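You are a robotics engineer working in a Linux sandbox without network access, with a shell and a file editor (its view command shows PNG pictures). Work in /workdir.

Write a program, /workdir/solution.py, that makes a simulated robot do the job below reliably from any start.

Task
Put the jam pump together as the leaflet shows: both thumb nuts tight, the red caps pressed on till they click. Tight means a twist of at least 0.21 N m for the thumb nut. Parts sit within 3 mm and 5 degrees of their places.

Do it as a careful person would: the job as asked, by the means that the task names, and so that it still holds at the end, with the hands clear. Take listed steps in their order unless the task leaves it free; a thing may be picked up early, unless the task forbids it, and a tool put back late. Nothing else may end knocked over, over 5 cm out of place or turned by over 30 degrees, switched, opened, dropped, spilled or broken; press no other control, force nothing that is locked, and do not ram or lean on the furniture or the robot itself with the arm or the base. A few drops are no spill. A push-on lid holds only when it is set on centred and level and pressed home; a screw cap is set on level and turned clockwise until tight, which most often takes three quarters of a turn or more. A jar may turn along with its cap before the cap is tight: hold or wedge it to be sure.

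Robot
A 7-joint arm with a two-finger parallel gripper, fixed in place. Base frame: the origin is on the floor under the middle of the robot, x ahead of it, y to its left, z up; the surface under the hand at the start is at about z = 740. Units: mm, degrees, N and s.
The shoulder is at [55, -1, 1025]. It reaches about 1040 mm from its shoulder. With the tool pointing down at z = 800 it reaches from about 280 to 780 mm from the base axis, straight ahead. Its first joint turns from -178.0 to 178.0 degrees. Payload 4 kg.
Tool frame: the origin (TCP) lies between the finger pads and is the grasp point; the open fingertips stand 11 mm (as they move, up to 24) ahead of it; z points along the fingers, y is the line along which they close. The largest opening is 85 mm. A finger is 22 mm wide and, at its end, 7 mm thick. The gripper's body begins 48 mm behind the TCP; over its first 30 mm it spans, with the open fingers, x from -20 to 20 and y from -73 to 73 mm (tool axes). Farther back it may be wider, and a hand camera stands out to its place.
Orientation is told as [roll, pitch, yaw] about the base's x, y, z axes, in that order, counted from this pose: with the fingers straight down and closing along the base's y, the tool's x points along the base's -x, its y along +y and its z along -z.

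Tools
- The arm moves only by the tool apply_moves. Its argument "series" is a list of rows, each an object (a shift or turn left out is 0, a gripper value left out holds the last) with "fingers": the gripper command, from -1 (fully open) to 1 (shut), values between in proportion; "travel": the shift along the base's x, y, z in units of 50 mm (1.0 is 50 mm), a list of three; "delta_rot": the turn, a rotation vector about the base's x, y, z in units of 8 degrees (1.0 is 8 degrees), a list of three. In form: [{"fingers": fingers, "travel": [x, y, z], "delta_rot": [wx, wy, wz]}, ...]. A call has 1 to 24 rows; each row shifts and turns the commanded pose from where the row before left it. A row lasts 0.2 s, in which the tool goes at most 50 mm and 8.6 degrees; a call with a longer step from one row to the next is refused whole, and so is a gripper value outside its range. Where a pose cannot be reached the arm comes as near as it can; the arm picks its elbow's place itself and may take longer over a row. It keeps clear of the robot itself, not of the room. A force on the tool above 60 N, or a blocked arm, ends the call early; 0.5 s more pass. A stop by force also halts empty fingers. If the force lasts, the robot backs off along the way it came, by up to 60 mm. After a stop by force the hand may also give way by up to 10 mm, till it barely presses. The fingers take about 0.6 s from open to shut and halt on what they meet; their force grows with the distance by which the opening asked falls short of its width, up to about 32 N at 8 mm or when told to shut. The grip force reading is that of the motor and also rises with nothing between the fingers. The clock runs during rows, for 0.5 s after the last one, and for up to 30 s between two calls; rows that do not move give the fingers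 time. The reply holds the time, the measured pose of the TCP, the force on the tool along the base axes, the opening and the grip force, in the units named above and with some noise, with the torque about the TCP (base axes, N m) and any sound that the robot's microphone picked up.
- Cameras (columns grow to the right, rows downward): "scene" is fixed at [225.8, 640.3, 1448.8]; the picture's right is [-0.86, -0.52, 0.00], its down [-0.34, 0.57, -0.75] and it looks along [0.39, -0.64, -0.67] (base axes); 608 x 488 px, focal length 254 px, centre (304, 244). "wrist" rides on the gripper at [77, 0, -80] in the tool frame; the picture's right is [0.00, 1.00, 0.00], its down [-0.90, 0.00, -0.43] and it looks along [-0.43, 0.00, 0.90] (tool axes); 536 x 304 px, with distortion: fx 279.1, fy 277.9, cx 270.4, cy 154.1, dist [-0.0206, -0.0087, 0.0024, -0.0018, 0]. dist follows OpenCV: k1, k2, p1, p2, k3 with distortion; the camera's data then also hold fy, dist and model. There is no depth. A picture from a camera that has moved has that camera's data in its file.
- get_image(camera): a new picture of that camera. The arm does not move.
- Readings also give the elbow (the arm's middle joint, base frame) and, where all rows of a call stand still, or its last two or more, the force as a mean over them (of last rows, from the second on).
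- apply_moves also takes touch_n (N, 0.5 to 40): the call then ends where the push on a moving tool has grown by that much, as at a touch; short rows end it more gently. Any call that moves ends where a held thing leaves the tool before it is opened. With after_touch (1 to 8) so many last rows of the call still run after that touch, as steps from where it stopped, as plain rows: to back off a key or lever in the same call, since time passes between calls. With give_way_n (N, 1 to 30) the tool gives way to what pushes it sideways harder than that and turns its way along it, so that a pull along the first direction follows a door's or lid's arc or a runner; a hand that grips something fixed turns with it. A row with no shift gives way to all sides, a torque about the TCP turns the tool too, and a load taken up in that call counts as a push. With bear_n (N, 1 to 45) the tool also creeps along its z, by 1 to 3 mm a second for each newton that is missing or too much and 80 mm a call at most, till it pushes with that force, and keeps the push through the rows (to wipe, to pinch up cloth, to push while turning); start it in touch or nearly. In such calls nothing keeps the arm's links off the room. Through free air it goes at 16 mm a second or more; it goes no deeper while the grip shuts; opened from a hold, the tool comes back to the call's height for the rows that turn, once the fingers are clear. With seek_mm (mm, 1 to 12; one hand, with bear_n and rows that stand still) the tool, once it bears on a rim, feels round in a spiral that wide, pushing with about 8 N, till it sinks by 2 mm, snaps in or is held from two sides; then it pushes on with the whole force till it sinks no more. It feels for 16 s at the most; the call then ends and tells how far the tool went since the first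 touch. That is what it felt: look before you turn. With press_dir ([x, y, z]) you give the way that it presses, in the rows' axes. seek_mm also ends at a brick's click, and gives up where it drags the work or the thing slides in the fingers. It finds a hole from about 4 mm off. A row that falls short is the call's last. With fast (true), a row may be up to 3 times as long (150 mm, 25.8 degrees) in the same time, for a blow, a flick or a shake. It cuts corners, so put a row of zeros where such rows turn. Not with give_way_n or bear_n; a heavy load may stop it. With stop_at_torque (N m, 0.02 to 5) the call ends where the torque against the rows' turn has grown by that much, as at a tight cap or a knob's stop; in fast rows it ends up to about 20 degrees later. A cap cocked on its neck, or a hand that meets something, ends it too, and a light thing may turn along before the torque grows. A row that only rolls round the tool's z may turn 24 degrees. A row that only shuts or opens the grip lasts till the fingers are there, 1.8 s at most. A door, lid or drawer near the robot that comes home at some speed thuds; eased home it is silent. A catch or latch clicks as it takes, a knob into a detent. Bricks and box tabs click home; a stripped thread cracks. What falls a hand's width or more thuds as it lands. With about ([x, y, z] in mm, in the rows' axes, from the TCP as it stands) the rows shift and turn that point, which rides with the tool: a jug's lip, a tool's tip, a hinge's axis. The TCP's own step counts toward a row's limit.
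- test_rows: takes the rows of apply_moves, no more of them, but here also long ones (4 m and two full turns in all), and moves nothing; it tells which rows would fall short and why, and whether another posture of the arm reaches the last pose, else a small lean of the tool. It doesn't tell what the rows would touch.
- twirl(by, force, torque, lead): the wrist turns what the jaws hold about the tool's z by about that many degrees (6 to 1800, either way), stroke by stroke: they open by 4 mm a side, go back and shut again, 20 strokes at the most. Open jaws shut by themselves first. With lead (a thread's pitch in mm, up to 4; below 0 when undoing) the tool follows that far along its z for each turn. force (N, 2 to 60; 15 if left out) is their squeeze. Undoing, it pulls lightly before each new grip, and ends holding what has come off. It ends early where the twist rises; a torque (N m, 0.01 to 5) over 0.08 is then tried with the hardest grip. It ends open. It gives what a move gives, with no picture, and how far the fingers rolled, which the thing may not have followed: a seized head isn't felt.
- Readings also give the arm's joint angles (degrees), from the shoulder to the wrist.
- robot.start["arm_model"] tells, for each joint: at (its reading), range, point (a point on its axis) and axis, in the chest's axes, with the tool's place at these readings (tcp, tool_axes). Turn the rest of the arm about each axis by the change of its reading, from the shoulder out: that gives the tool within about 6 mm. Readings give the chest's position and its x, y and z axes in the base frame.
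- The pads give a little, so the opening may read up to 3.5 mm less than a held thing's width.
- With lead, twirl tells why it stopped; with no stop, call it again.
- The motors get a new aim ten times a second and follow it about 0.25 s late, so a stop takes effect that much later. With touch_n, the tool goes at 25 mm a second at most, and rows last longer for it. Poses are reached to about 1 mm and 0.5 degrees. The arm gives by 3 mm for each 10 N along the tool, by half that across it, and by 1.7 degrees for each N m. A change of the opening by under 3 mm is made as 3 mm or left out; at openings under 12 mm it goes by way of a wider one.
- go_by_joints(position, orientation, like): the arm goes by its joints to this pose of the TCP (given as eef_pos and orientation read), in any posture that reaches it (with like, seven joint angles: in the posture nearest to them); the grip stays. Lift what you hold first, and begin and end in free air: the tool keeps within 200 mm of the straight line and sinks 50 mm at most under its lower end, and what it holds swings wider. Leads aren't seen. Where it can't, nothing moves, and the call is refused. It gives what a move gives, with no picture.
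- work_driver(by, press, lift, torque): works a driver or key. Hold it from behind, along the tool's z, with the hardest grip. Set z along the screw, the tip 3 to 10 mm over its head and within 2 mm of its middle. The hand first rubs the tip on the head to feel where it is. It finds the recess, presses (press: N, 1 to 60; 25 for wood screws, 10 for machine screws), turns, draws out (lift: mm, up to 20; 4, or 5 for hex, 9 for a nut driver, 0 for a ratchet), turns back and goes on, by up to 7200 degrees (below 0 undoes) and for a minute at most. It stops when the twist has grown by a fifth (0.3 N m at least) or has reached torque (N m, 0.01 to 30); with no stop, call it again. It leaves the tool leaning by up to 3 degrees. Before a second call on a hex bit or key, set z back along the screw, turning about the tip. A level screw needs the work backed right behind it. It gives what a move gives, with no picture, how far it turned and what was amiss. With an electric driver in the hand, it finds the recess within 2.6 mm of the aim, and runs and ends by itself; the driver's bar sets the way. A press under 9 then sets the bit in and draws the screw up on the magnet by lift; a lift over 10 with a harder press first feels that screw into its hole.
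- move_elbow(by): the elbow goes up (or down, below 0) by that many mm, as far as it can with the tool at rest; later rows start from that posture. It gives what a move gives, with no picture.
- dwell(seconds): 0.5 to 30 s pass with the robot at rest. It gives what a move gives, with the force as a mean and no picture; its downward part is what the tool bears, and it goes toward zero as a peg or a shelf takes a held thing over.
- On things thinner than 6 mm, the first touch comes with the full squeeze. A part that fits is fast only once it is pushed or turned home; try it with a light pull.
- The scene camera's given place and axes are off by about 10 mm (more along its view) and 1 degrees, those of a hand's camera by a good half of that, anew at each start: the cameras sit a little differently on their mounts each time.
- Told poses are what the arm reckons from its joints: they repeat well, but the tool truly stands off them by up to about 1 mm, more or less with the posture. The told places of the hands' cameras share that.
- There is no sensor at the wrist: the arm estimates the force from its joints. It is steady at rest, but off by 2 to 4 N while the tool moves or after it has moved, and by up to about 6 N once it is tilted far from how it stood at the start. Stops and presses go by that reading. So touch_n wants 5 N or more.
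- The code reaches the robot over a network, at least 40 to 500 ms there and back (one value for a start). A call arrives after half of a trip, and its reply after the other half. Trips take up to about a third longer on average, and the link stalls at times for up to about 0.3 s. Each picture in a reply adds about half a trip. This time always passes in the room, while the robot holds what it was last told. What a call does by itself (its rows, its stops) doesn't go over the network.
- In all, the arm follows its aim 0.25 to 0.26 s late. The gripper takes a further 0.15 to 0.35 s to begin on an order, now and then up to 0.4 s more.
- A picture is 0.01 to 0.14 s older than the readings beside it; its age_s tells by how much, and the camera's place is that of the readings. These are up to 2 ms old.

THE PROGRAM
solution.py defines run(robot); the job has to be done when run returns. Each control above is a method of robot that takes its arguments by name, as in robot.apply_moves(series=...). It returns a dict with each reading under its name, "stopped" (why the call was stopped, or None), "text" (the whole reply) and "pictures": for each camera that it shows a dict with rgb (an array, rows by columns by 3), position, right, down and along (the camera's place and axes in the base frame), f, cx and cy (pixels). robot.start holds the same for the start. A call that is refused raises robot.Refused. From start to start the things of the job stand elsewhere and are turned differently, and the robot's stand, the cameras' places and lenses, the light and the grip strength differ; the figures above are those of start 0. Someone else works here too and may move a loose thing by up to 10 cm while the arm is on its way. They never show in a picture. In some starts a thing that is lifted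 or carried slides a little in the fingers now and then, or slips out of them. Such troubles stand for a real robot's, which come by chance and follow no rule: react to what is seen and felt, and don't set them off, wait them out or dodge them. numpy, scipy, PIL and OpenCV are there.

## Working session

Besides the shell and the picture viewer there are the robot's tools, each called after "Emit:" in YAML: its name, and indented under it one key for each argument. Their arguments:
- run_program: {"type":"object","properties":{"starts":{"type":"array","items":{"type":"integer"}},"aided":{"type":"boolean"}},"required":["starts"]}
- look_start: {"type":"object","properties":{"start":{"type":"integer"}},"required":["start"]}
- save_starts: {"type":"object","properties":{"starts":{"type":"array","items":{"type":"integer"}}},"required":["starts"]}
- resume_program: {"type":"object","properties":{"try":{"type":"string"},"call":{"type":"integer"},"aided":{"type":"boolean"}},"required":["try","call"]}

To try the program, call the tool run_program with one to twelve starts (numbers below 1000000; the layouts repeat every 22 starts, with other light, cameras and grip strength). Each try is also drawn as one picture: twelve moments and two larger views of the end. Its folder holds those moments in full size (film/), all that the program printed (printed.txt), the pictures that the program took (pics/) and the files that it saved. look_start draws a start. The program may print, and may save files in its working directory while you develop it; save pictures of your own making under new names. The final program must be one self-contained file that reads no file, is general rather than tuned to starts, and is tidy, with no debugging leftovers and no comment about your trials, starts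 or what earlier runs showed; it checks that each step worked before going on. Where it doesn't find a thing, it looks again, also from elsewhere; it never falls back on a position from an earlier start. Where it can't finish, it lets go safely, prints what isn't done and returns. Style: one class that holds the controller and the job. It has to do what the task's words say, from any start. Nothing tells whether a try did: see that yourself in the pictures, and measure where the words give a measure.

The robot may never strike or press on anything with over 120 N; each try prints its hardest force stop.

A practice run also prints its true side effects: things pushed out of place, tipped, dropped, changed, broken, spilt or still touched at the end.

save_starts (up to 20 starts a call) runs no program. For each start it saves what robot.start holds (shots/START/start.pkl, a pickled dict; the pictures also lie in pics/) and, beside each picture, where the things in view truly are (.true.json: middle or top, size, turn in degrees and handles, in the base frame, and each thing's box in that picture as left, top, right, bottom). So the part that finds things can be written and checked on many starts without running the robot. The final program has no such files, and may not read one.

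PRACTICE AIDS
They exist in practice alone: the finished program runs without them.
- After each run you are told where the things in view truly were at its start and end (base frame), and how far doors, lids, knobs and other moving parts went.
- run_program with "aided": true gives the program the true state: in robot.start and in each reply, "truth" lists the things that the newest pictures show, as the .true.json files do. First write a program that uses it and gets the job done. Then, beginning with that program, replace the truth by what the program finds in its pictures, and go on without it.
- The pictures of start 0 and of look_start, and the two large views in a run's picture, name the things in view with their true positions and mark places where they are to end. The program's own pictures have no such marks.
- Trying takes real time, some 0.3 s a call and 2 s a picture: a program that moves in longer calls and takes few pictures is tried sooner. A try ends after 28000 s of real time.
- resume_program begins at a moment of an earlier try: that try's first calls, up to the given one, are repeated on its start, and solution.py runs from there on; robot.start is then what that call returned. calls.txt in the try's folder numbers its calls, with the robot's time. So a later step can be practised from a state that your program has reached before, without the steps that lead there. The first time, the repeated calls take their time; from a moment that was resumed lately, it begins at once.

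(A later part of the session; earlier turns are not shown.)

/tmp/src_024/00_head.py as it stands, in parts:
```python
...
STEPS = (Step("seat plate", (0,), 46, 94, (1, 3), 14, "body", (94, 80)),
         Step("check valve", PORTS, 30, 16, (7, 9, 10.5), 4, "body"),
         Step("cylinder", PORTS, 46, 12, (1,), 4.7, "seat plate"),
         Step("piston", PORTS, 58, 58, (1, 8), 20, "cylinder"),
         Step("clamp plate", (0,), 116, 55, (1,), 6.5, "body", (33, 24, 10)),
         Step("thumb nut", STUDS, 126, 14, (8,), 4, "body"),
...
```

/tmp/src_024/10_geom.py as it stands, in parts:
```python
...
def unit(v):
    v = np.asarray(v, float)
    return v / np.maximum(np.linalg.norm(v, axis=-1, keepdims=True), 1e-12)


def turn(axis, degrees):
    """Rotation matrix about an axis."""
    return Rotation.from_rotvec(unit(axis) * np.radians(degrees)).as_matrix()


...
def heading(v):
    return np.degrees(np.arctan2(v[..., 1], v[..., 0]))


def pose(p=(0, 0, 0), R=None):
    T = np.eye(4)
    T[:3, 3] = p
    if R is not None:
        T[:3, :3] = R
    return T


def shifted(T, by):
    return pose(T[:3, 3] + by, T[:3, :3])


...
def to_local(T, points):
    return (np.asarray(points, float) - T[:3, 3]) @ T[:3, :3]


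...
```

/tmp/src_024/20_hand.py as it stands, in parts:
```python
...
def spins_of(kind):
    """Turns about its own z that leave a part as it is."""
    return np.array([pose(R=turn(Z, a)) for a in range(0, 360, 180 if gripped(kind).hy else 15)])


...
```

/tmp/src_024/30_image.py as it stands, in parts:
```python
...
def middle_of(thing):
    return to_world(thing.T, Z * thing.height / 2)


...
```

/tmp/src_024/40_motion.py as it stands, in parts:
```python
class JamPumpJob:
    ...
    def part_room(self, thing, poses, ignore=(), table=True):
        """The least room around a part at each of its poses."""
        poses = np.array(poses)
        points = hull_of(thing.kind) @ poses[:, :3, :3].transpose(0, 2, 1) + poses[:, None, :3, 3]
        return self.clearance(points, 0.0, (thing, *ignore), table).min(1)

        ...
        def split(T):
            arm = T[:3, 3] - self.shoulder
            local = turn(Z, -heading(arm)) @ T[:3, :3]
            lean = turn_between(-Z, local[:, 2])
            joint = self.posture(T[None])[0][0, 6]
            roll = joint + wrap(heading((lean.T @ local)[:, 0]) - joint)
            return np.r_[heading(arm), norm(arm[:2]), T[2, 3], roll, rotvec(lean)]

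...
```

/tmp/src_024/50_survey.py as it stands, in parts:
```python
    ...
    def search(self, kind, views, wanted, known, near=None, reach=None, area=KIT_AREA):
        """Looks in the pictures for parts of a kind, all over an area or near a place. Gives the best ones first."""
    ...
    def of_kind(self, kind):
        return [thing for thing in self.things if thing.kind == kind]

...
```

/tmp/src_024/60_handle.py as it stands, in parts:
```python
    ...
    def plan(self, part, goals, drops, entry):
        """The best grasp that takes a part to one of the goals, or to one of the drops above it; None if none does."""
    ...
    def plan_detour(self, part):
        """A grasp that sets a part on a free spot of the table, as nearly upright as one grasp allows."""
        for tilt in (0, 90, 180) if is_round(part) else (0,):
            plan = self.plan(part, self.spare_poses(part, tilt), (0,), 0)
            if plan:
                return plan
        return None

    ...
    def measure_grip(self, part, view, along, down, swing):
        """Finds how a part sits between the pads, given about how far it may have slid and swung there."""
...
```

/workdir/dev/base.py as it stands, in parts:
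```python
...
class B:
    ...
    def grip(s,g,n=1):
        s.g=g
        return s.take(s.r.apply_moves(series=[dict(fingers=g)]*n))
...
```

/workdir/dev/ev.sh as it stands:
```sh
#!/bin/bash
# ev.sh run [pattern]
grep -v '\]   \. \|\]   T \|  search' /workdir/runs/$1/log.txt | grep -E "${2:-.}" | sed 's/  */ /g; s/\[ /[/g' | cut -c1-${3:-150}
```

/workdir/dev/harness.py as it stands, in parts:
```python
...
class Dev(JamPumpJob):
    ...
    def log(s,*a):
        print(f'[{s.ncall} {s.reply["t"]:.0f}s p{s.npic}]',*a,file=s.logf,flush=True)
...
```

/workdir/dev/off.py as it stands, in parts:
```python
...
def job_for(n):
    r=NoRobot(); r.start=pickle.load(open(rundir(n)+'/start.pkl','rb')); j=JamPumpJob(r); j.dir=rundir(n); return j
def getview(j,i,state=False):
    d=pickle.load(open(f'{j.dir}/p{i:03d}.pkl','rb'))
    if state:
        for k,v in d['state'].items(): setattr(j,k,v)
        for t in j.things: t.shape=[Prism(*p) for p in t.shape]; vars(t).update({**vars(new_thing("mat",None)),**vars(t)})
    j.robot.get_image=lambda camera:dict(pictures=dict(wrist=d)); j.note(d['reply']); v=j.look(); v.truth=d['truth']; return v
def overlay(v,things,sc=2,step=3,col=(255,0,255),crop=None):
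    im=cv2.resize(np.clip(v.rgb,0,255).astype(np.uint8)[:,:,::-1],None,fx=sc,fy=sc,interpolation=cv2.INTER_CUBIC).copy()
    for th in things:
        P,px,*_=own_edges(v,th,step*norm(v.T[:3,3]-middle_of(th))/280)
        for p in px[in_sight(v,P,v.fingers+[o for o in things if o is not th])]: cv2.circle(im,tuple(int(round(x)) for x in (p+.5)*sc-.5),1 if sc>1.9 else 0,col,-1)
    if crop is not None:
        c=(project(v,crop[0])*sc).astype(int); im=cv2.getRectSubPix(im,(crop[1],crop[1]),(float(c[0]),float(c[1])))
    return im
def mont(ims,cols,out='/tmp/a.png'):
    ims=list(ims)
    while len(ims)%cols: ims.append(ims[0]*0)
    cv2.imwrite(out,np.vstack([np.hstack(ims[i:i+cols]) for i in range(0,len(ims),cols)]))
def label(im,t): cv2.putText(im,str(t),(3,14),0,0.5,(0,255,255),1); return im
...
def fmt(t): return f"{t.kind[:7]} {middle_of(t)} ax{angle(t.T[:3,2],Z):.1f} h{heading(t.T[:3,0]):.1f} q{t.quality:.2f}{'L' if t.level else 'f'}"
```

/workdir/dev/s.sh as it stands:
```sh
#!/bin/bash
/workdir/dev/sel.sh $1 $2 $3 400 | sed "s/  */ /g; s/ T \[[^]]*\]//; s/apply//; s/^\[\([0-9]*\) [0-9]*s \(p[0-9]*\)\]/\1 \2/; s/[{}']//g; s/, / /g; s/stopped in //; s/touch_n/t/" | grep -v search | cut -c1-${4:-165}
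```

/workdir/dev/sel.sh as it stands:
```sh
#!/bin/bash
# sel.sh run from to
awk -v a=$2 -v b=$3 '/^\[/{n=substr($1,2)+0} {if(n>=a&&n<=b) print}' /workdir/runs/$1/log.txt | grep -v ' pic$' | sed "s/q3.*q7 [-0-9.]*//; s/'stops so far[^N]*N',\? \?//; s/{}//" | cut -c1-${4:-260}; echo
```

```bash
cd /workdir && cat > /tmp/t2.py <<'EOF'
exec(open('/workdir/dev/off.py').read())
j=job_for('026_start155'); v=getview(j,119,True)
y=j.of_kind('yoke bar')[0]; print(fmt(y), j.shoulder, j.upper_arm,j.forearm,j.hand_length)
print(to_local(j.station,middle_of(y)), heading(j.station[:3,0]))
for t in j.things: print(fmt(t), to_local(j.station,middle_of(t)))
T0=y.T.copy(); y.tries=0
out=unit((middle_of(y)-j.shoulder)*(1,1,0)); print(heading(out), norm((middle_of(y)-j.shoulder)[:2]))
step=STEPS[6]; slot=j.body.T@pose((0,0,step.z))
for p in ((841,-518),(804,-497),(781,-525)):
  for h in (60,50,40,30,15,0,-30,70,80,90,110):
    y.T=pose((*p,T0[2,3]),turn(Z,h)); t=time.time()
    a=j.plan(y,slot@spins_of('yoke bar'),step.drops,step.entry); b=j.plan_detour(y)
    print(p,round(norm(p-j.shoulder[:2])),h,a and round(a.cost),b and round(b.cost),f'{time.time()-t:.1f}')
EOF
python3 /tmp/t2.py
```

```text
yoke ba [ 823.79 -508.46  746.06] ax0.0 h59.4 q0.43f [  60.    -0.1 1024.7] 420.8343379525962 314.3364121446957 309.30006466213376
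[308.48 148.87   6.  ] -90.01127159034719
seat pl [ 574.76 -199.79  791.06] ax0.0 h-90.4 q0.82L [  -0.14 -100.22   51.  ]
body [ 574.98 -199.93  810.06] ax0.0 h-90.0 q0.59L [   0. -100.   70.]
rack [602.16  68.92 752.06] ax0.0 h-84.2 q1.61L [-268.86  -72.88   12.  ]
mat [ 661.71 -444.82  743.06] ax0.0 h-90.8 q0.69L [244.87 -13.22   3.  ]
rest [ 719.38 -199.58  747.06] ax0.0 h-89.9 q0.14L [-0.38 44.4   7.  ]
leaflet [ 830.24 -199.94  740.06] ax64.0 h-90.1 q0.00L [ -0.04 155.26   0.  ]
next st [ 674.99 -199.9   890.06] ax0.0 h-90.0 q0.00L [ -0.05   0.01 150.  ]
wall [ 674.99 -199.9  1190.06] ax0.0 h-90.0 q0.00L [ -0.05   0.01 450.  ]
piston [ 575.39 -249.38  854.31] ax0.0 h-90.0 q0.08L [ 49.44 -99.58 114.25]
piston [ 576.04 -200.69  854.31] ax0.0 h-90.0 q0.13L [  0.75 -98.94 114.25]
piston [ 576.67 -150.85  854.31] ax0.0 h-90.0 q0.11L [-49.08 -98.32 114.25]
clamp p [ 575.75 -200.6   861.06] ax0.0 h-90.1 q0.37L [  0.67 -99.23 121.  ]
check v [ 575.15 -150.34  783.91] ax0.0 h-90.0 q0.36L [-49.59 -99.84  43.85]
check v [ 575.34 -200.56  783.91] ax0.0 h-90.0 q0.30L [  0.63 -99.64  43.85]
check v [ 575.   -249.68  783.91] ax0.0 h-90.0 q0.30L [ 49.75 -99.97  43.85]
rod cap [ 438.36 -500.57  748.11] ax0.0 h-0.0 q0.72L [ 300.66 -236.56    8.05]
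rod cap [ 687.58 -337.39  748.11] ax0.0 h0.0 q0.67L [137.44  12.63   8.05]
rod cap [ 620.54 -550.3   748.11] ax0.0 h-0.0 q0.58L [350.36 -54.37   8.05]
thumb n [ 575.12 -297.88  876.18] ax0.0 h-90.0 q0.47L [ 97.95 -99.84 136.11]
thumb n [ 575.29 -101.9   876.26] ax0.0 h-90.0 q0.51L [-98.03 -99.71 136.2 ]
cylinde [ 576.3  -150.34  819.76] ax1.0 h-90.0 q0.43L [-49.6  -98.69  79.7 ]
cylinde [ 575.46 -200.78  819.54] ax0.8 h-90.0 q0.39L [  0.85 -99.52  79.47]
cylinde [ 574.96 -249.42  819.65] ax0.2 h-90.0 q0.39L [  49.49 -100.01   79.58]
yoke ba [ 823.79 -508.46  746.06] ax0.0 h59.4 q0.43f [308.48 148.87   6.  ]
-33.64687422516733 917.4949652539846
(841, -518) 937 60 None None 0.5
(841, -518) 937 50 None None 0.1
(841, -518) 937 40 None None 0.1
(841, -518) 937 30 26 30 0.1
(841, -518) 937 15 23 28 0.2
(841, -518) 937 0 20 24 0.2
(841, -518) 937 -30 11 15 0.3
(841, -518) 937 70 None None 0.1
(841, -518) 937 80 None None 0.1
(841, -518) 937 90 25 30 0.2
(841, -518) 937 110 21 26 0.2
(804, -497) 895 60 None None 0.1
(804, -497) 895 50 None None 0.2
(804, -497) 895 40 None None 0.3
(804, -497) 895 30 None None 0.4
(804, -497) 895 15 None None 0.6
(804, -497) 895 0 11 16 0.5
(804, -497) 895 -30 8 9 0.2
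(804, -497) 895 70 None None 0.2
(804, -497) 895 80 None None 0.3
(804, -497) 895 90 None None 0.5
(804, -497) 895 110 14 19 0.5
(781, -525) 892 60 None None 0.2
(781, -525) 892 50 None None 0.2
(781, -525) 892 40 None None 0.3
(781, -525) 892 30 None None 0.4
(781, -525) 892 15 None None 0.7
(781, -525) 892 0 12 17 0.4
(781, -525) 892 -30 8 8 0.2
(781, -525) 892 70 None None 0.3
(781, -525) 892 80 None None 0.3
(781, -525) 892 90 None None 0.6
(781, -525) 892 110 None None 1.2
```

```bash
cd /workdir && cat dev/mc.py; dev/s.sh 026_start155 518 537 220
```

```text
exec(open('/workdir/dev/off.py').read())
D=pickle.load(open('/tmp/places.pkl','rb'))
rng=np.random.default_rng(int(sys.argv[1])); t0=time.time()
while time.time()-t0<float(sys.argv[2]):
    s=rng.integers(100,112); j=job_for(f'022_start{s}')
    step=STEPS[rng.choice([1,2,3,5,6,6,6,7])]; kind=step.kind
    n=int(re.search(r'p(\d+)\] ATTEMPT '+kind,open(j.dir+'/log.txt').read()+'p100] ATTEMPT '+kind)[1]); getview(j,n,True); j.held=None
    j.body=j.of_kind('body')[0]
    for _ in range(6):
        p=np.array(D[kind][rng.integers(len(D[kind]))],float); p[:2]+=rng.normal(0,60 if kind=='piston' else 25,2); p[2]=0
        tilt=0 if kind=='yoke bar' else 96 if kind=='piston' else rng.choice([0,0,90,180])
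        part=new_thing(kind,pose(R=turn(Z,rng.uniform(0,360))@turn(Y,tilt)))
        part.T[:3,3]=to_world(j.station,p)-np.r_[middle_of(part)[:2],bottom_of(part)]
        if j.part_room(part,[part.T],table=False)[0]<0:
            part.T=shifted(part.T,Z*6.05)
            if not 0<=j.part_room(part,[part.T],table=False)[0]<0.2: continue
        j.things.append(part); t=time.time()
        slot=j.body.T@pose((step.places[0],0,step.z))
        r='direct' if j.plan(part,slot@spins_of(kind),step.drops,step.entry) else 'detour' if j.plan_detour(part) else 'NONE'
        print(s,kind.replace(' ','_'),tilt,r,p.round()[:2],'r',round(norm((middle_of(part)-j.shoulder)[:2])),'yaw',round(heading(part.T[:3,2 if tilt%180 else 0]@j.station[:3,:3])),f'{time.time()-t:.0f}s',flush=True)
        j.things.pop()
518 p118 INSPECT True yoke ba [ 841.11 -518.46 746.06] ax0.0 h59.4 q0.43L 
518 p118 PLAN yoke bar 0s None
518 p118 PLAN yoke bar 0s None
518 p118 DRAG yoke ba [ 841.11 -518.46 746.06] ax0.0 h59.4 q0.43L
519 p118 .  18 [804.2 -498.0 816.4] [-39.7 -0.3 60.0] F [0.7 0. 0.4] gap 0.0 20.2 
520 p118 .  4 t: 8.0 [826.7 -510.8 786.2] [-39.7 -0.2 60.0] F [ 0.1 -0.8 -0.5] gap 0.0 19.8 
521 p118 .  9 t: 5 [827.0 -510.6 773.3] [-39.6 -0.2 60.0] F [-0.7 1.7 2.5] gap 0.0 19.3 row 9: "TOUCH"
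522 p118 .  3 t: 5 [828.2 -511.2 773.1] [-40.0 -0.2 60.0] F [-0.7 1.2 5.8] gap 0.0 19.8 
522 p118 LEFT 3.9 of 17.0
523 p118 .  1 [828.5 -511.3 773.1] [-40.0 -0.2 60.0] F [-1.1 2. 7. ] gap 0.0 19.2 
524 p118 .  9 t: 15 [798.9 -494.5 773.0] [-40.2 -0.2 60.0] F [ 1.4 -0.1 4.5] gap 0.0 20.0 
525 p118 .  2 [774.5 -479.9 796.9] [-39.7 -0.3 60.0] F [0.2 0.9 2.4] gap 0.0 20.3 
525 p118 ATTEMPT yoke bar
526 p118 .  6 [765.7 -490.5 856.5] [-28.0 13.2 96.5] F [-0.4 0.8 1.4] gap 0.0 19.4 
528 p119 .  11 [769.3 -427.1 851.9] [28.5 14.3 171.3] F [ 0.7 -0.6 1.2] gap 0.0 20.1 
529 p120 INSPECT True yoke ba [ 804.49 -497.59 746.06] ax0.0 h61.1 q0.44L 
529 p120 PLAN yoke bar 0s None
529 p120 PLAN yoke bar 0s None
529 p120 DRAG yoke ba [ 804.49 -497.59 746.06] ax0.0 h61.1 q0.44L
530 p120 .  16 [769.4 -477.2 817.6] [-40.0 -0.2 59.8] F [0.2 0.2 1.4] gap 0.0 20.2 
531 p120 .  4 t: 8.0 [791.8 -489.0 786.7] [-39.9 -0.1 59.9] F [-0.3 1.4 0.5] gap 0.0 19.7 
532 p120 .  9 t: 5 [792.9 -490.1 773.3] [-40.1 -0.1 59.8] F [-1.7 0.8 2.3] gap 0.0 19.9 
532 p120 LEFT 3.6 of 17.0
533 p120 .  1 [792.9 -490.1 773.3] [-40.2 0.0 59.8] F [-2.1 0.4 3.1] gap 0.0 20.2 
534 p120 .  9 t: 15 [777.0 -519.5 773.0] [-40.3 -0.1 60.0] F [2.6 3.2 4. ] gap 0.0 19.4 
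535 p120 .  2 [752.8 -506.9 799.2] [-39.9 -0.1 59.8] F [-0.7 0.6 0.3] gap 0.0 19.4 
535 p120 ATTEMPT yoke bar
536 p120 .  5 [747.9 -495.7 862.0] [-25.2 7.7 84.0] F [ 0.1 0. -1. ] gap 0.0 19.8 
```

```bash
cd /workdir && cat > /tmp/t2.py <<'EOF'
exec(open('/workdir/dev/off.py').read())
j=job_for('026_start155'); v=getview(j,119,True)
y=j.of_kind('yoke bar')[0]; T0=y.T.copy(); y.tries=0
step=STEPS[6]; slot=j.body.T@pose((0,0,step.z))
xs=range(700,881,20); print('     ',*[f'{x:4d}' for x in xs])
for yy in range(-360,-681,-20):
  row=[]
  for x in xs:
    y.T=pose((x,yy,T0[2,3]),turn(Z,59.4))
    if j.part_room(y,[shifted(y.T,Z)],table=False)[0]<0: row.append('   #'); continue
    b=j.plan_detour(y); row.append(f'{b.cost:4.0f}' if b else '   .')
  print(f'{yy:5d}',*row,flush=True)
EOF
time python3 /tmp/t2.py
```

```text
       700  720  740  760  780  800  820  840  860  880
 -360    #    #    #    #    #    #    #    #    #    #
 -380    #    #    #    #    #    #    #    #    #    #
 -400    #    #    #    #    #    #    #    #    #    #
 -420    #    #    #    #    #    #    #    #    #    #
 -440    #    #    #    #    #    #    #    #    #    #
 -460    #    #    #    #    #    #    #    #    #    #
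 -480    #    #    #    #    #   30    .    .    .    .
 -500    #    #    #    #    #    .    .    .    .    .
 -520    #    #    #    #    .    .    .    .    .    .
 -540    #    #    #    #    .    .    .    .    .    .
 -560    #    #    #    .    .    .    .    .    .    .
 -580    #    #    .    .    .    .    .    .    .    .
 -600   28   29   30    .    .    .    .    .    .    .
 -620   29   30    .    .    .    .    .    .    .    .
 -640   30    .    .    .    .    .    .    .    .    .
 -660   30    .    .    .    .    .    .    .    .    .
 -680    #    #    #    #    #    #    #    #    #    #
real	0m6.388s
user	0m10.980s
sys	0m0.474s
```

```bash
cd /workdir && cat dev/tq2.py; dev/ev.sh 026_start138 "SCREW|FEEL" | awk '{printf "%s %s %s %s | ", $1,$4,$5,$6}'; echo; dev/s.sh 026_start138 0 1 >/dev/null; grep -n "SCREW" runs/026_start138/log.txt | sed -n '6,8p'
```

```text
import re,sys,glob,numpy as np
for d in sorted(glob.glob('/workdir/runs/'+sys.argv[1])):
    pend=None; free=[]; out=[]; n=0; stops=[]; hit=False
    for l in open(d+'/log.txt'):
        m=re.search(r' T \[(.*?)\] gap ([\d.]+) ([\d.]+) q3 \S+ q7 (\S+)',l)
        if 'SCREW' in l: n+=1
        if not m: continue
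        T=float(m[1].split(',')[2])
        if pend: (stops if pend[1] else free if n<3 else out).append(round(100*(pend[0]-T))); pend=None
        if 'stop_at_torque' in l: pend=(T,'stopped' in l); F=m[3]
    if free: print(d[-3:],F,f'free {np.mean(free):.0f}±{np.std(free):.0f} max {max(free)} | nostop',*out[:24],'| stops',*stops[:14])
[23 FEEL 0.13  | [378 FEEL 7.7  | [420 SCREW 1930 False | [424 FEEL 0.7  | [452 FEEL 7.3  | [484 SCREW 1872 False | [488 FEEL 0.9  | [498 SCREW 150 False | [507 SCREW 270 False | [524 SCREW 270 False | [539 SCREW 270 True | [554 SCREW 270 True | [564 SCREW 270 False | [593 SCREW 270 True | [608 SCREW 270 True | [626 SCREW 150 True | [633 SCREW 270 False | [650 SCREW 270 True | [657 SCREW 270 False | [685 SCREW 270 True | [692 SCREW 270 False | [710 SCREW 270 True | [729 SCREW 270 False | [755 SCREW 150 True | [773 SCREW 270 True | [811 SCREW 270 False | [826 SCREW 270 True | [834 SCREW 270 False | [850 SCREW 270 True | [872 SCREW 270 False | [883 SCREW 270 False | [912 SCREW 150 True | [930 SCREW 270 True | [937 SCREW 270 False | [945 SCREW 270 False | [955 SCREW 270 False | [972 SCREW 270 True | [980 SCREW 270 False | [1008 SCREW 270 True | [1015 SCREW 150 False | [1024 SCREW 270 False | [1041 SCREW 270 True | [1056 SCREW 270 True | [1094 SCREW 270 True | 
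732:[539 1083s p117] SCREW 270 True []
748:[554 1110s p117] SCREW 270 True []
759:[564 1128s p117] SCREW 270 False []
```

```bash
cd /workdir && sed -n '716,860p' runs/026_start138/log.txt | grep -v "pic$" | sed "s/  */ /g; s/apply//; s/^\[\([0-9]*\) [0-9]*s \(p[0-9]*\)\]/\1/; s/[{}']//g; s/, / /g; s/stop_at_torque/tq/; s/q3 [^ ]* //; s/stopped in //" | grep -A1 -E "tq|SCREW" | grep -v '^--' | cut -c1-175
```

```text
524 SCREW 270 False []
525 .  17 [581.1 -231.9 928.3] [-0.3 0.0 -68.7] F [-1.5 0.5 -0.7] T [-0.12 -0.11 -0.01] gap 40.2 0.0 q7 116.0 
529 .  14 tq: 0.31920000000000004 [582.0 -232.0 897.8] [-0.2 0.0 109.9] F [ 1.1 0.6 -0.1] T [0.0 -0.09 0.25] gap 29.2 26.4 q7 -33.1 row 10: the torque grew by the amount asked
530 .  1 [582.0 -232.0 897.8] [-0.2 0.0 109.9] F [-0.12 0.15 -0.26] T [0.09 -0.05 0.23] gap 40.6 0.1 q7 -33.1 
533 .  8 tq: 0.3216 [581.9 -231.8 898.0] [0.3 0.1 -70.8] F [-1. 1.6 -0.9] T [-0.28 -0.03 -0.06] gap 29.2 26.8 q7 100.9 row 2: the torque grew by the amount asked; the commande
534 .  1 [581.9 -231.9 898.0] [0.3 0.1 -70.8] F [-0.89 1.22 -0.98] T [-0.33 -0.04 -0.1] gap 40.6 0.0 q7 100.9 
537 .  8 tq: 0.3264 [581.8 -231.4 898.0] [0.3 0.2 -71.2] F [-1.1 0.1 -1.6] T [-0.19 -0.12 0.08] gap 29.2 27.0 q7 100.8 row 2: the torque grew by the amount asked; the commande
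538 .  1 [581.8 -231.4 898.0] [0.3 0.2 -71.0] F [-0.91 -0.13 -1.03] T [-0.19 -0.15 0.07] gap 41.0 0.1 q7 101.0 
539 SCREW 270 True []
540 .  10 [443.2 -369.9 927.5] [0.0 -0.1 -88.7] F [-1.4 0.2 -0.4] T [-0.18 -0.05 0.18] gap 40.6 0.1 q7 101.4 
544 .  14 tq: 0.324 [443.5 -370.3 897.5] [0.0 -0.2 110.9] F [-1.8 1.2 -1.1] T [-0.03 -0.22 0.22] gap 29.2 26.3 q7 -12.7 row 9: the torque grew by the amount asked; the command
545 .  1 [443.5 -370.7 897.7] [0.0 -0.2 110.9] F [-1.54 0.58 -1.47] T [-0.04 -0.24 0.2] gap 41.0 0.0 q7 -12.6 
548 .  8 tq: 0.3216 [443.5 -369.5 897.4] [-0.4 0.2 -127.8] F [-1.5 1.8 -0.6] T [-0.03 -0.15 0.01] gap 29.2 26.7 q7 66.6 row 7: the torque grew by the amount asked; the command
549 .  1 [442.9 -370.9 897.3] [-0.4 0.2 -128.4] F [-0.88 0.74 -0.31] T [-0.11 0.12 -0.05] gap 40.6 0.1 q7 66.3 
552 .  8 tq: 0.31920000000000004 [443.3 -370.1 896.7] [-0.2 0.3 -102.9] F [-0.1 -0.1 0.3] T [-0.11 0.2 -0.06] gap 29.6 26.8 q7 80.3 row 4: the torque grew by the amount asked;
553 .  1 [443.3 -370.1 896.7] [-0.2 0.3 -102.9] F [0.29 0.01 0.15] T [-0.07 0.26 0.0] gap 41.0 0.1 q7 80.3 
554 SCREW 270 True []
555 .  10 [581.1 -231.9 927.8] [-0.2 0.0 -68.8] F [-0.5 -0.7 -0.6] T [-0.12 0.0 0.06] gap 41.0 0.1 q7 98.9 
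562 .  14 tq: 0.31679999999999997 [580.3 -231.7 897.3] [-0.1 -0.1 20.9] F [-2.2 -0.1 1.9] T [0.01 -0.03 0.36] gap 28.9 26.5 q7 -103.0 
563 .  1 [581.3 -231.3 896.4] [0.0 0.0 20.9] F [-1.62 -0.01 0.45] T [-0.22 -0.09 0.18] gap 40.6 0.1 q7 -103.1 
564 SCREW 270 False []
565 .  24 [486.7 -335.6 977.3] [-0.1 0.0 -161.6] F [-1.1 -0.7 -0.7] T [-0.04 -0.1 0.02] gap 40.6 0.0 q7 68.2 
571 .  14 tq: 0.3264 [443.4 -369.1 897.8] [0.1 0.1 -100.7] F [-0.3 0.1 -1.1] T [-0.23 -0.21 0.01] gap 29.6 26.6 q7 131.1 row 2: the torque grew by the amount asked; the comman
572 .  1 [443.4 -369.1 897.8] [0.1 0.1 -100.7] F [-0.87 0.08 -1.03] T [-0.18 -0.17 -0.01] gap 41.0 0.1 q7 131.2 
575 .  8 tq: 0.3228 [443.4 -369.0 897.5] [0.1 0.2 -98.8] F [-0.9 -0.7 -0.3] T [-0.13 0.18 0.0] gap 29.2 26.2 q7 132.3 row 3: the torque grew by the amount asked; the commanded
576 .  1 [443.4 -369.0 897.6] [0.1 0.2 -98.8] F [-0.87 -0.34 -0.29] T [-0.13 0.22 -0.03] gap 40.6 0.1 q7 132.3 
579 .  8 tq: 0.3228 [443.9 -369.3 897.8] [0.0 0.4 -149.1] F [ 1.4 -2.4 -0.8] T [-0.16 0.01 0.12] gap 29.6 26.5 q7 88.9 
580 .  1 [443.4 -368.2 897.7] [0.1 0.4 -149.2] F [ 0.32 -0.96 -1.17] T [-0.2 -0.01 0.18] gap 41.0 0.1 q7 88.9 
583 .  10 tq: 0.3228 [443.4 -368.7 897.0] [0.3 0.2 -100.0] F [-0.8 -1.3 -1.5] T [-0.12 0.13 0.07] gap 29.2 26.8 q7 118.7 row 2: the torque grew by the amount asked; the comman
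584 .  1 [443.4 -368.7 897.1] [0.2 0.3 -100.0] F [-0.06 -0.69 -1.41] T [-0.02 0.1 0.0] gap 41.0 0.0 q7 118.7 
587 .  8 tq: 0.3276 [443.4 -368.4 897.3] [0.1 0.3 -99.2] F [-1.2 0.5 -1.4] T [-0.03 -0.09 0.0] gap 29.2 26.5 q7 119.2 row 3: the torque grew by the amount asked; the commanded
588 .  1 [443.4 -368.4 897.3] [0.1 0.3 -99.2] F [-1.09 0.62 -1.83] T [-0.14 -0.15 -0.05] gap 41.0 0.0 q7 119.2 
591 .  8 tq: 0.31920000000000004 [443.1 -369.4 897.5] [0.1 0.2 -100.8] F [-1.2 -1.1 -1. ] T [-0.09 -0.03 0.08] gap 29.6 27.1 q7 117.6 row 3: the torque grew by the amount aske
592 .  1 [443.1 -369.4 897.6] [0.1 0.2 -100.8] F [-1.16 -0.48 -1.13] T [-0.02 0.0 0.06] gap 41.0 0.1 q7 117.7 
593 SCREW 270 True []
594 .  10 [581.3 -231.9 927.5] [-0.1 0.3 -68.9] F [-0.8 -0.3 0.2] T [-0.18 0.01 0.28] gap 41.0 0.0 q7 126.3 
598 .  14 tq: 0.3216 [581.9 -231.5 897.9] [0.2 0.3 -71.5] F [ 1. 0.1 -0.2] T [-0.26 -0.12 0.17] gap 29.2 26.4 q7 123.8 row 2: the torque grew by the amount asked; the commande
599 .  1 [581.9 -231.5 897.8] [0.2 0.3 -71.5] F [-0.62 -0.06 -0.18] T [-0.13 -0.1 0.1] gap 40.6 0.1 q7 123.8 
602 .  8 tq: 0.318 [581.6 -231.3 897.8] [0.2 0.3 -70.9] F [-1.6 0.8 -0.7] T [-0.23 0.03 0.16] gap 29.2 27.1 q7 124.2 row 2: the torque grew by the amount asked; the commanded 
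603 .  1 [581.6 -231.3 897.8] [0.2 0.3 -70.9] F [-1.07 0.46 -0.58] T [-0.21 0.03 0.12] gap 40.6 0.1 q7 124.2 
606 .  8 tq: 0.3216 [581.6 -231.0 898.0] [0.1 0.3 -71.4] F [-1.8 0.1 -0.4] T [-0.09 -0.03 0.07] gap 29.2 27.1 q7 123.7 row 2: the torque grew by the amount asked; the commande
607 .  1 [581.6 -231.1 898.0] [0.1 0.3 -71.3] F [-1.49 0.03 -0.78] T [-0.13 -0.08 0.06] gap 40.6 0.1 q7 123.8 
608 SCREW 270 True []
609 .  9 [581.7 -232.3 928.6] [-0.1 0.3 -128.9] F [-1.4 -0.2 0.5] T [-0.19 -0.25 -0.01] gap 40.6 0.0 q7 73.2 
616 .  8 tq: 0.31920000000000004 [580.8 -232.2 898.1] [-0.1 0.0 -135.7] F [-1.5 0.6 -1. ] T [-0.32 0.17 0.05] gap 29.6 26.8 q7 69.3 row 2: the torque grew by the amount asked;
617 .  1 [581.1 -231.9 898.3] [-0.1 0.1 -135.6] F [-0.95 0.56 -1.04] T [-0.19 0.13 0.07] gap 41.0 0.0 q7 69.3 
620 .  8 tq: 0.318 [581.5 -231.3 898.0] [0.0 0.1 -131.3] F [-1.3 1.6 -0.8] T [-0.4 -0.16 0.11] gap 29.2 26.8 q7 72.9 row 2: the torque grew by the amount asked; the commanded 
621 .  1 [581.5 -231.3 897.9] [-0.1 0.1 -131.3] F [-1.5 1.75 -0.75] T [-0.37 -0.13 0.07] gap 40.6 0.1 q7 72.9 
624 .  8 tq: 0.318 [581.7 -231.0 898.0] [0.0 0.1 -131.1] F [-1.7 0.2 -0.7] T [-0.15 -0.01 0.17] gap 29.2 26.5 q7 72.9 row 2: the torque grew by the amount asked; the commanded
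625 .  1 [581.8 -231.0 898.0] [0.0 0.1 -131.1] F [-1.31 0.03 -0.56] T [-0.13 -0.04 0.11] gap 40.6 0.1 q7 72.9 
626 SCREW 150 True []
627 .  11 [442.6 -369.4 927.6] [-0.1 -0.2 -89.0] F [-1.4 -0.8 -0.3] T [-0.12 -0.18 0.16] gap 40.6 0.0 q7 130.1 
631 .  14 tq: 0.3216 [443.6 -369.7 897.7] [-0.1 -0.1 1.0] F [-0.5 0.8 0.6] T [-0.13 -0.13 -0.13] gap 29.6 26.5 q7 -94.6 
632 .  1 [443.4 -369.7 896.4] [-0.1 -0.1 1.0] F [-0.75 0.61 -0.59] T [-0.29 -0.21 -0.11] gap 41.0 0.0 q7 -94.6 
633 SCREW 270 False []
634 .  24 [532.3 -292.9 977.7] [0.0 0.1 178.2] F [ 0.1 0.1 -1.1] T [-0.22 -0.03 -0.01] gap 41.0 0.0 q7 47.5 
640 .  14 tq: 0.3264 [581.6 -232.3 897.9] [0.0 0.0 -101.4] F [ 0. -1.1 -1. ] T [-0.26 -0.31 0.04] gap 29.2 26.6 q7 114.3 row 2: the torque grew by the amount asked; the comman
641 .  1 [581.2 -231.3 897.8] [0.0 0.0 -101.3] F [-0.69 -0.48 -0.77] T [-0.16 -0.24 0.11] gap 40.6 0.0 q7 114.2 
644 .  8 tq: 0.324 [581.9 -231.8 897.7] [0.1 0.0 -71.6] F [-0.4 -1.3 -0.5] T [-0.01 -0.05 0.16] gap 29.2 27.3 q7 130.1 row 2: the torque grew by the amount asked; the commande
645 .  1 [581.9 -231.8 897.7] [0.0 0.0 -71.6] F [-0.74 -0.68 -0.56] T [0.03 0.06 0.09] gap 40.6 0.0 q7 130.1 
648 .  8 tq: 0.3264 [582.0 -231.9 897.6] [0.0 0.0 -72.6] F [-2. -0.6 -0.2] T [0.07 -0.07 -0.14] gap 29.2 26.7 q7 129.0 row 2: the torque grew by the amount asked; the commande
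649 .  1 [582.0 -231.8 897.7] [0.0 0.0 -72.6] F [-1.79 -0.65 -0.32] T [0.06 -0.06 -0.14] gap 41.0 0.1 q7 129.0 
650 SCREW 270 True []
651 .  10 [443.1 -369.5 928.1] [0.0 0.2 -89.1] F [-1.8 0.2 0. ] T [-0.32 -0.17 0.09] gap 41.0 0.1 q7 135.1 
655 .  14 tq: 0.3228 [443.0 -369.6 897.1] [-0.2 0.0 1.0] F [ 1.7 -2.4 1.1] T [0.05 0.09 -0.03] gap 29.6 26.8 q7 -94.2 
656 .  1 [442.7 -369.4 896.6] [-0.2 0.0 0.9] F [ 0.49 -1.7 -1. ] T [0.02 -0.01 -0.06] gap 41.0 0.1 q7 -94.2 
657 SCREW 270 False []
658 .  24 [531.9 -292.2 977.6] [0.2 -0.1 178.0] F [-1.3 0.3 -1.3] T [-0.14 0.02 0.03] gap 41.0 0.0 q7 47.4 
```

```bash
cd /workdir && cat > /tmp/t3.py <<'EOF'
import re,glob
for d in sorted(glob.glob('/workdir/runs/02[0-6]_*')):
    try: L=[l for l in open(d+'/log.txt') if ']   ' not in l]
    except: continue
    for i,l in enumerate(L):
        m=re.search(r'PLAN (rod cap|thumb nut) .*cost (\S+) grip (\[.*?\]) pitch (\S+) drop (\S+)',l)
        if m and abs(float(m[4]))>=50:
            ins=re.search(r'ax\S+',[x for x in L[:i] if 'INSPECT' in x][-1])[0]
            out=[]
            for x in L[i+1:]:
                if 'ATTEMPT' in x or 'SCREW' in x: break
                if 'GRIP' in x: out.append('G'+re.sub(' +',' ',re.search(r'd (\[.*?\])',x)[1]))
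                elif 'CHECK' in x: out.append('C'+re.sub(' +',' ',x.split('ax')[1].strip()))
                elif re.search('TROUBLE|LEFT ease|WIGGLE',x): out.append(x.split('] ',1)[1].strip()[:25])
            print(d[-12:],m[1][:3],ins,m[2],re.sub(' +',' ',m[3]),m[4],m[5],*out)
EOF
python3 /tmp/t3.py | cut -c1-330
```

```text
022_start106 rod ax180.0 13.5 [-7.1 0. 18.09] 150 0 G[-0.97 -0.03 0.56] G[ 0.3 -0.04 -0.11]
022_start106 rod ax95.5 14.2 [-10.71 0. 26. ] 70 2 G[-2.01 -0.05 0.96] G[ 0.23 0.05 -0.07] C0.0 h-90.0 q0.23L [-0.08 0.41 0. ]
022_start107 rod ax90.0 10.6 [-14.2 0. 19.2] 90 2 G[-0.6 -0.03 0. ] G[-0.71 0.03 -1.52] C4.1 h-134.9 q0.35L [-0.59 0.48 1.7 ]
022_start107 rod ax95.5 14.2 [17.08 0. 17.77] -100 0 G[ 0.15 -0.08 -0.01] G[-0.89 0.12 0.69]
022_start107 rod ax90.0 12.4 [-13.71 0. 26. ] 70 2 G[-2.34 0.08 0.85] G[0.39 0.04 0.4 ] C1.6 h-134.9 q0.31L [-0.74 1.08 1.51]
025_start128 rod ax180.0 13.6 [-7.1 0. 18.09] 150 0 G[-1.33 -0.01 0.77] G[ 0.18 -0.02 -0.1 ]
025_start128 rod ax96.3 14.4 [-10.71 0. 26. ] 70 2 G[-1.93 0.14 0.95] G[0.26 0.24 2.06] WIGGLE 2.4 at 167.1 sank  LEFT ease 2.2 C0.0 h-90.0 q-0.63L [0.43 0.59 0. ] TROUBLE the part is not s
025_start129 rod ax178.4 12.6 [-7.1 0. 18.09] 150 0 G[-0.39 0.04 0.24] G[-0.26 -0.09 0.7 ]
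025_start129 rod ax96.5 13.9 [-6.28 0. 30.47] 50 2 G[-2.34 -0.04 2.47] G[-0.35 -0.1 0.81] LEFT ease 2.4 C4.3 h-135.1 q0.21L [0.37 1.68 1.99]
026_start150 thu ax54.1 4.6 [-13.34 0. 24.24] 50 8 G[-0.75 -0.17 0.05] G[-1.07 0.15 1.5 ] C0.0 h-90.0 q0.48L [0.26 0.56 7.5 ]
026_start150 rod ax180.0 13.6 [-7.1 0. 18.09] 150 0 G[-1.8 -0.04 1.03] G[ 0.15 -0.02 -0.05]
026_start150 rod ax88.5 11.0 [-10.1 0. 27.3] 60 2 G[-4.67 -0.06 2.51] G[ 1.09 -0.15 1.7 ] LEFT ease 3.2 C0.0 h-90.0 q-0.58L [0.38 0.37 0. ] TROUBLE the part is not s
026_start150 rod ax94.7 13.3 [-10.1 0. 27.3] 60 2 G[-5.76 0.07 3.98] G[0.27 0.07 1.54] C3.1 h-89.9 q0.29L [-0.65 0.46 1.58]
026_start151 rod ax94.4 15.8 [-17.08 0. 17.77] 100 0 G[-0.13 0.06 -0.01] G[0.01 0. 0.07]
026_start151 rod ax90.0 12.5 [-13.71 0. 26. ] 70 2 G[-2.77 -0.06 1.03] G[0.55 0.09 0.86] WIGGLE 2.4 at 166.9 sank  C5.1 h-134.9 q0.35L [0.52 0.44 2.27]
```

```bash
cd /workdir && dev/ev.sh 026_start150 | tail -48 | head -40; cat dev/pg.sh
```

```text
[530 1014s p111] SEEN [0. 0.5 0. ] 
[534 1019s p112] GRIP 0 d [0.01 0.02 -0. ] rot [-0. 0. 0.] q [0.11] 
[537 1024s p113] GRIP 3 d [-0.08 0. 0.1 ] rot [0. -0.29 0. ] q [0.16] 
[546 1036s p115] CHECK yoke ba [524.28 0.19 895.46] ax0.0 h-89.9 q0.25L [-0.25 0.46 0. ] 
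[546 1036s p115] ATTEMPT rod cap
[551 1046s p117] INSPECT True rod cap [373.64 -51.68 747.51] ax0.0 h0.0 q0.55L 
[551 1046s p117] PLAN rod cap 0s cost 2.5 grip [-0. 0. 27.4] pitch 0 drop 2 span 18 q [-9. 33. -0. 131. 0. 16. -96.]
[553 1050s p118] SEEN [0.5 0. 0. ] 
[557 1055s p119] GRIP 0 d [-1.01 -0.02 -0. ] rot [-0. 0. -0.] q [-0.22] 
[560 1060s p120] GRIP 3 d [-0.48 -0.09 0.54] rot [0. -0. 0.] q [-0.11] 
[567 1069s p122] CHECK rod cap [524.42 49.3 909.51] ax0.0 h-90.0 q0.27L [0.64 0.61 0. ] 
[571 1076s p122] LEFT 7.2 of 12.0
[579 1087s p122] PRESS True
[579 1087s p122] ATTEMPT rod cap
[583 1095s p124] INSPECT True rod cap [462.61 -314.07 747.51] ax180.0 h-180.0 q0.88L 
[583 1095s p124] PLAN rod cap 0s None
[583 1095s p124] PLAN rod cap 0s None
[583 1095s p124] PLAN rod cap 0s cost 13.6 grip [-7.1 0. 18.09] pitch 150 drop 0 span 18 q [-56. 45. -0. 110. -65. 31. -49.]
[585 1101s p125] SEEN [1.5 0. 0. ] 
[592 1108s p126] GRIP 0 d [-1.8 -0.04 1.03] rot [-0. 0. 0.] q [0.24] 
[595 1114s p127] GRIP 3 d [0.15 -0.02 -0.05] rot [-0. -0. 0.] q [0.28] 
[602 1130s p127] ATTEMPT rod cap
[606 1138s p129] INSPECT True rod cap [396.39 -348.76 749.02] ax88.5 h-137.8 q0.64f 
[606 1138s p129] PLAN rod cap 1s cost 11.0 grip [-10.1 0. 27.3] pitch 60 drop 2 span 18 q [-64. 51. -0. 93. -35. 52. -46.]
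[608 1143s p130] SEEN [0.5 0. 0. ] 
[613 1149s p131] GRIP 0 d [-4.67 -0.06 2.51] rot [-0. 0. -0.] q [-0.02] 
[616 1156s p132] GRIP 3 d [1.09 -0.15 1.7 ] rot [0. -0. 0.] q [0.13] 
[620 1160s p132] LEFT ease 3.2
[625 1165s p134] CHECK rod cap [524.19 -0.43 909.51] ax0.0 h-90.0 q-0.58L [0.38 0.37 0. ] 
[625 1165s p134] TROUBLE the part is not seen in its place
[625 1165s p134] ATTEMPT rod cap
[629 1172s p136] INSPECT True rod cap [523.72 17.5 911.36] ax94.7 h-81.7 q0.51f 
[629 1172s p136] PLAN rod cap 13s cost 13.3 grip [-10.1 0. 27.3] pitch 60 drop 2 span 18 q [25. 34. 0. 93. 35. 69. 54.]
[631 1190s p137] SEEN [0. -0.5 0. ] 
[636 1195s p138] GRIP 0 d [-5.76 0.07 3.98] rot [0. -0. -0.] q [-0.21] 
[639 1201s p139] GRIP 3 d [0.27 0.07 1.54] rot [0. 0. -0.] q [-0.05] 
[649 1212s p141] CHECK rod cap [523.89 0.4 911.08] ax3.1 h-89.9 q0.29L [-0.65 0.46 1.58] 
[654 1219s p141] LEFT 5.7 of 12.0
[661 1229s p141] PRESS True
[661 1229s p141] ATTEMPT rod cap
#!/bin/bash
export OMP_NUM_THREADS=1 OPENBLAS_NUM_THREADS=1
cd /workdir; python3 dev/grip.py "$1" 0/2 "${2:-pass}" > /tmp/o0 2>&1 & python3 dev/grip.py "$1" 1/2 "${2:-pass}" > /tmp/o1 2>&1; wait
cat /tmp/o0 /tmp/o1 | sort -k3,3 -k1,2 | awk 'function b(x,y,z,t){return (x*x+y*y>3.2||z*z>4||t*t>7)} NF!=11{print;next} {n[$3]++; a=b($4,$5,$6,$7); c=b($8,$9,$10,$11); A[$3]+=a; C[$3]+=c; if(a||c) print $0,(c?(a?"STILL":"WORSE"):"fixed")} END{for(k in n) printf "%s %d/%d->%d; ",k,n[k],A[k],C[k]; print ""}'
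```

```bash
cd /workdir && cat > /tmp/t4.py <<'EOF'
exec(open('/workdir/dev/off.py').read())
ims=[]
for run,i in (('026_start150',130),('026_start150',137),('025_start128',None)):
    j=job_for(run)
    if i is None:
        i=[int(re.search(r'p(\d+)\]',l)[1])-1 for l in open(j.dir+'/log.txt') if 'GRIP 0 d [-1.93' in l][0]
    v=getview(j,i,True)
    cap=min(j.of_kind('rod cap'),key=lambda c:norm(c.T[:3,3]-j.tool[:3,3]))
    cap.T=j.tool@cap.grip; c=middle_of(cap); g=cap.grip.copy()
    ims.append(label(overlay(v,[cap],4,crop=(c,380)),'prior'))
    j.measure_grip(cap,v,along=2,down=0,swing=0); ims.append(label(overlay(v,[cap],4,crop=(c,380)),'G0'))
    v=getview(j,i+1,True); cap=j.held; cap.T=j.tool@cap.grip; c=middle_of(cap)
    ims.append(label(overlay(v,[],4,crop=(c,380)),'raw'))
    j.measure_grip(cap,v,along=.5,down=2.5,swing=0); ims.append(label(overlay(v,[cap],4,crop=(c,380)),'G3'))
mont(ims,4)
EOF
python3 /tmp/t4.py
```

```text
(no output)
```

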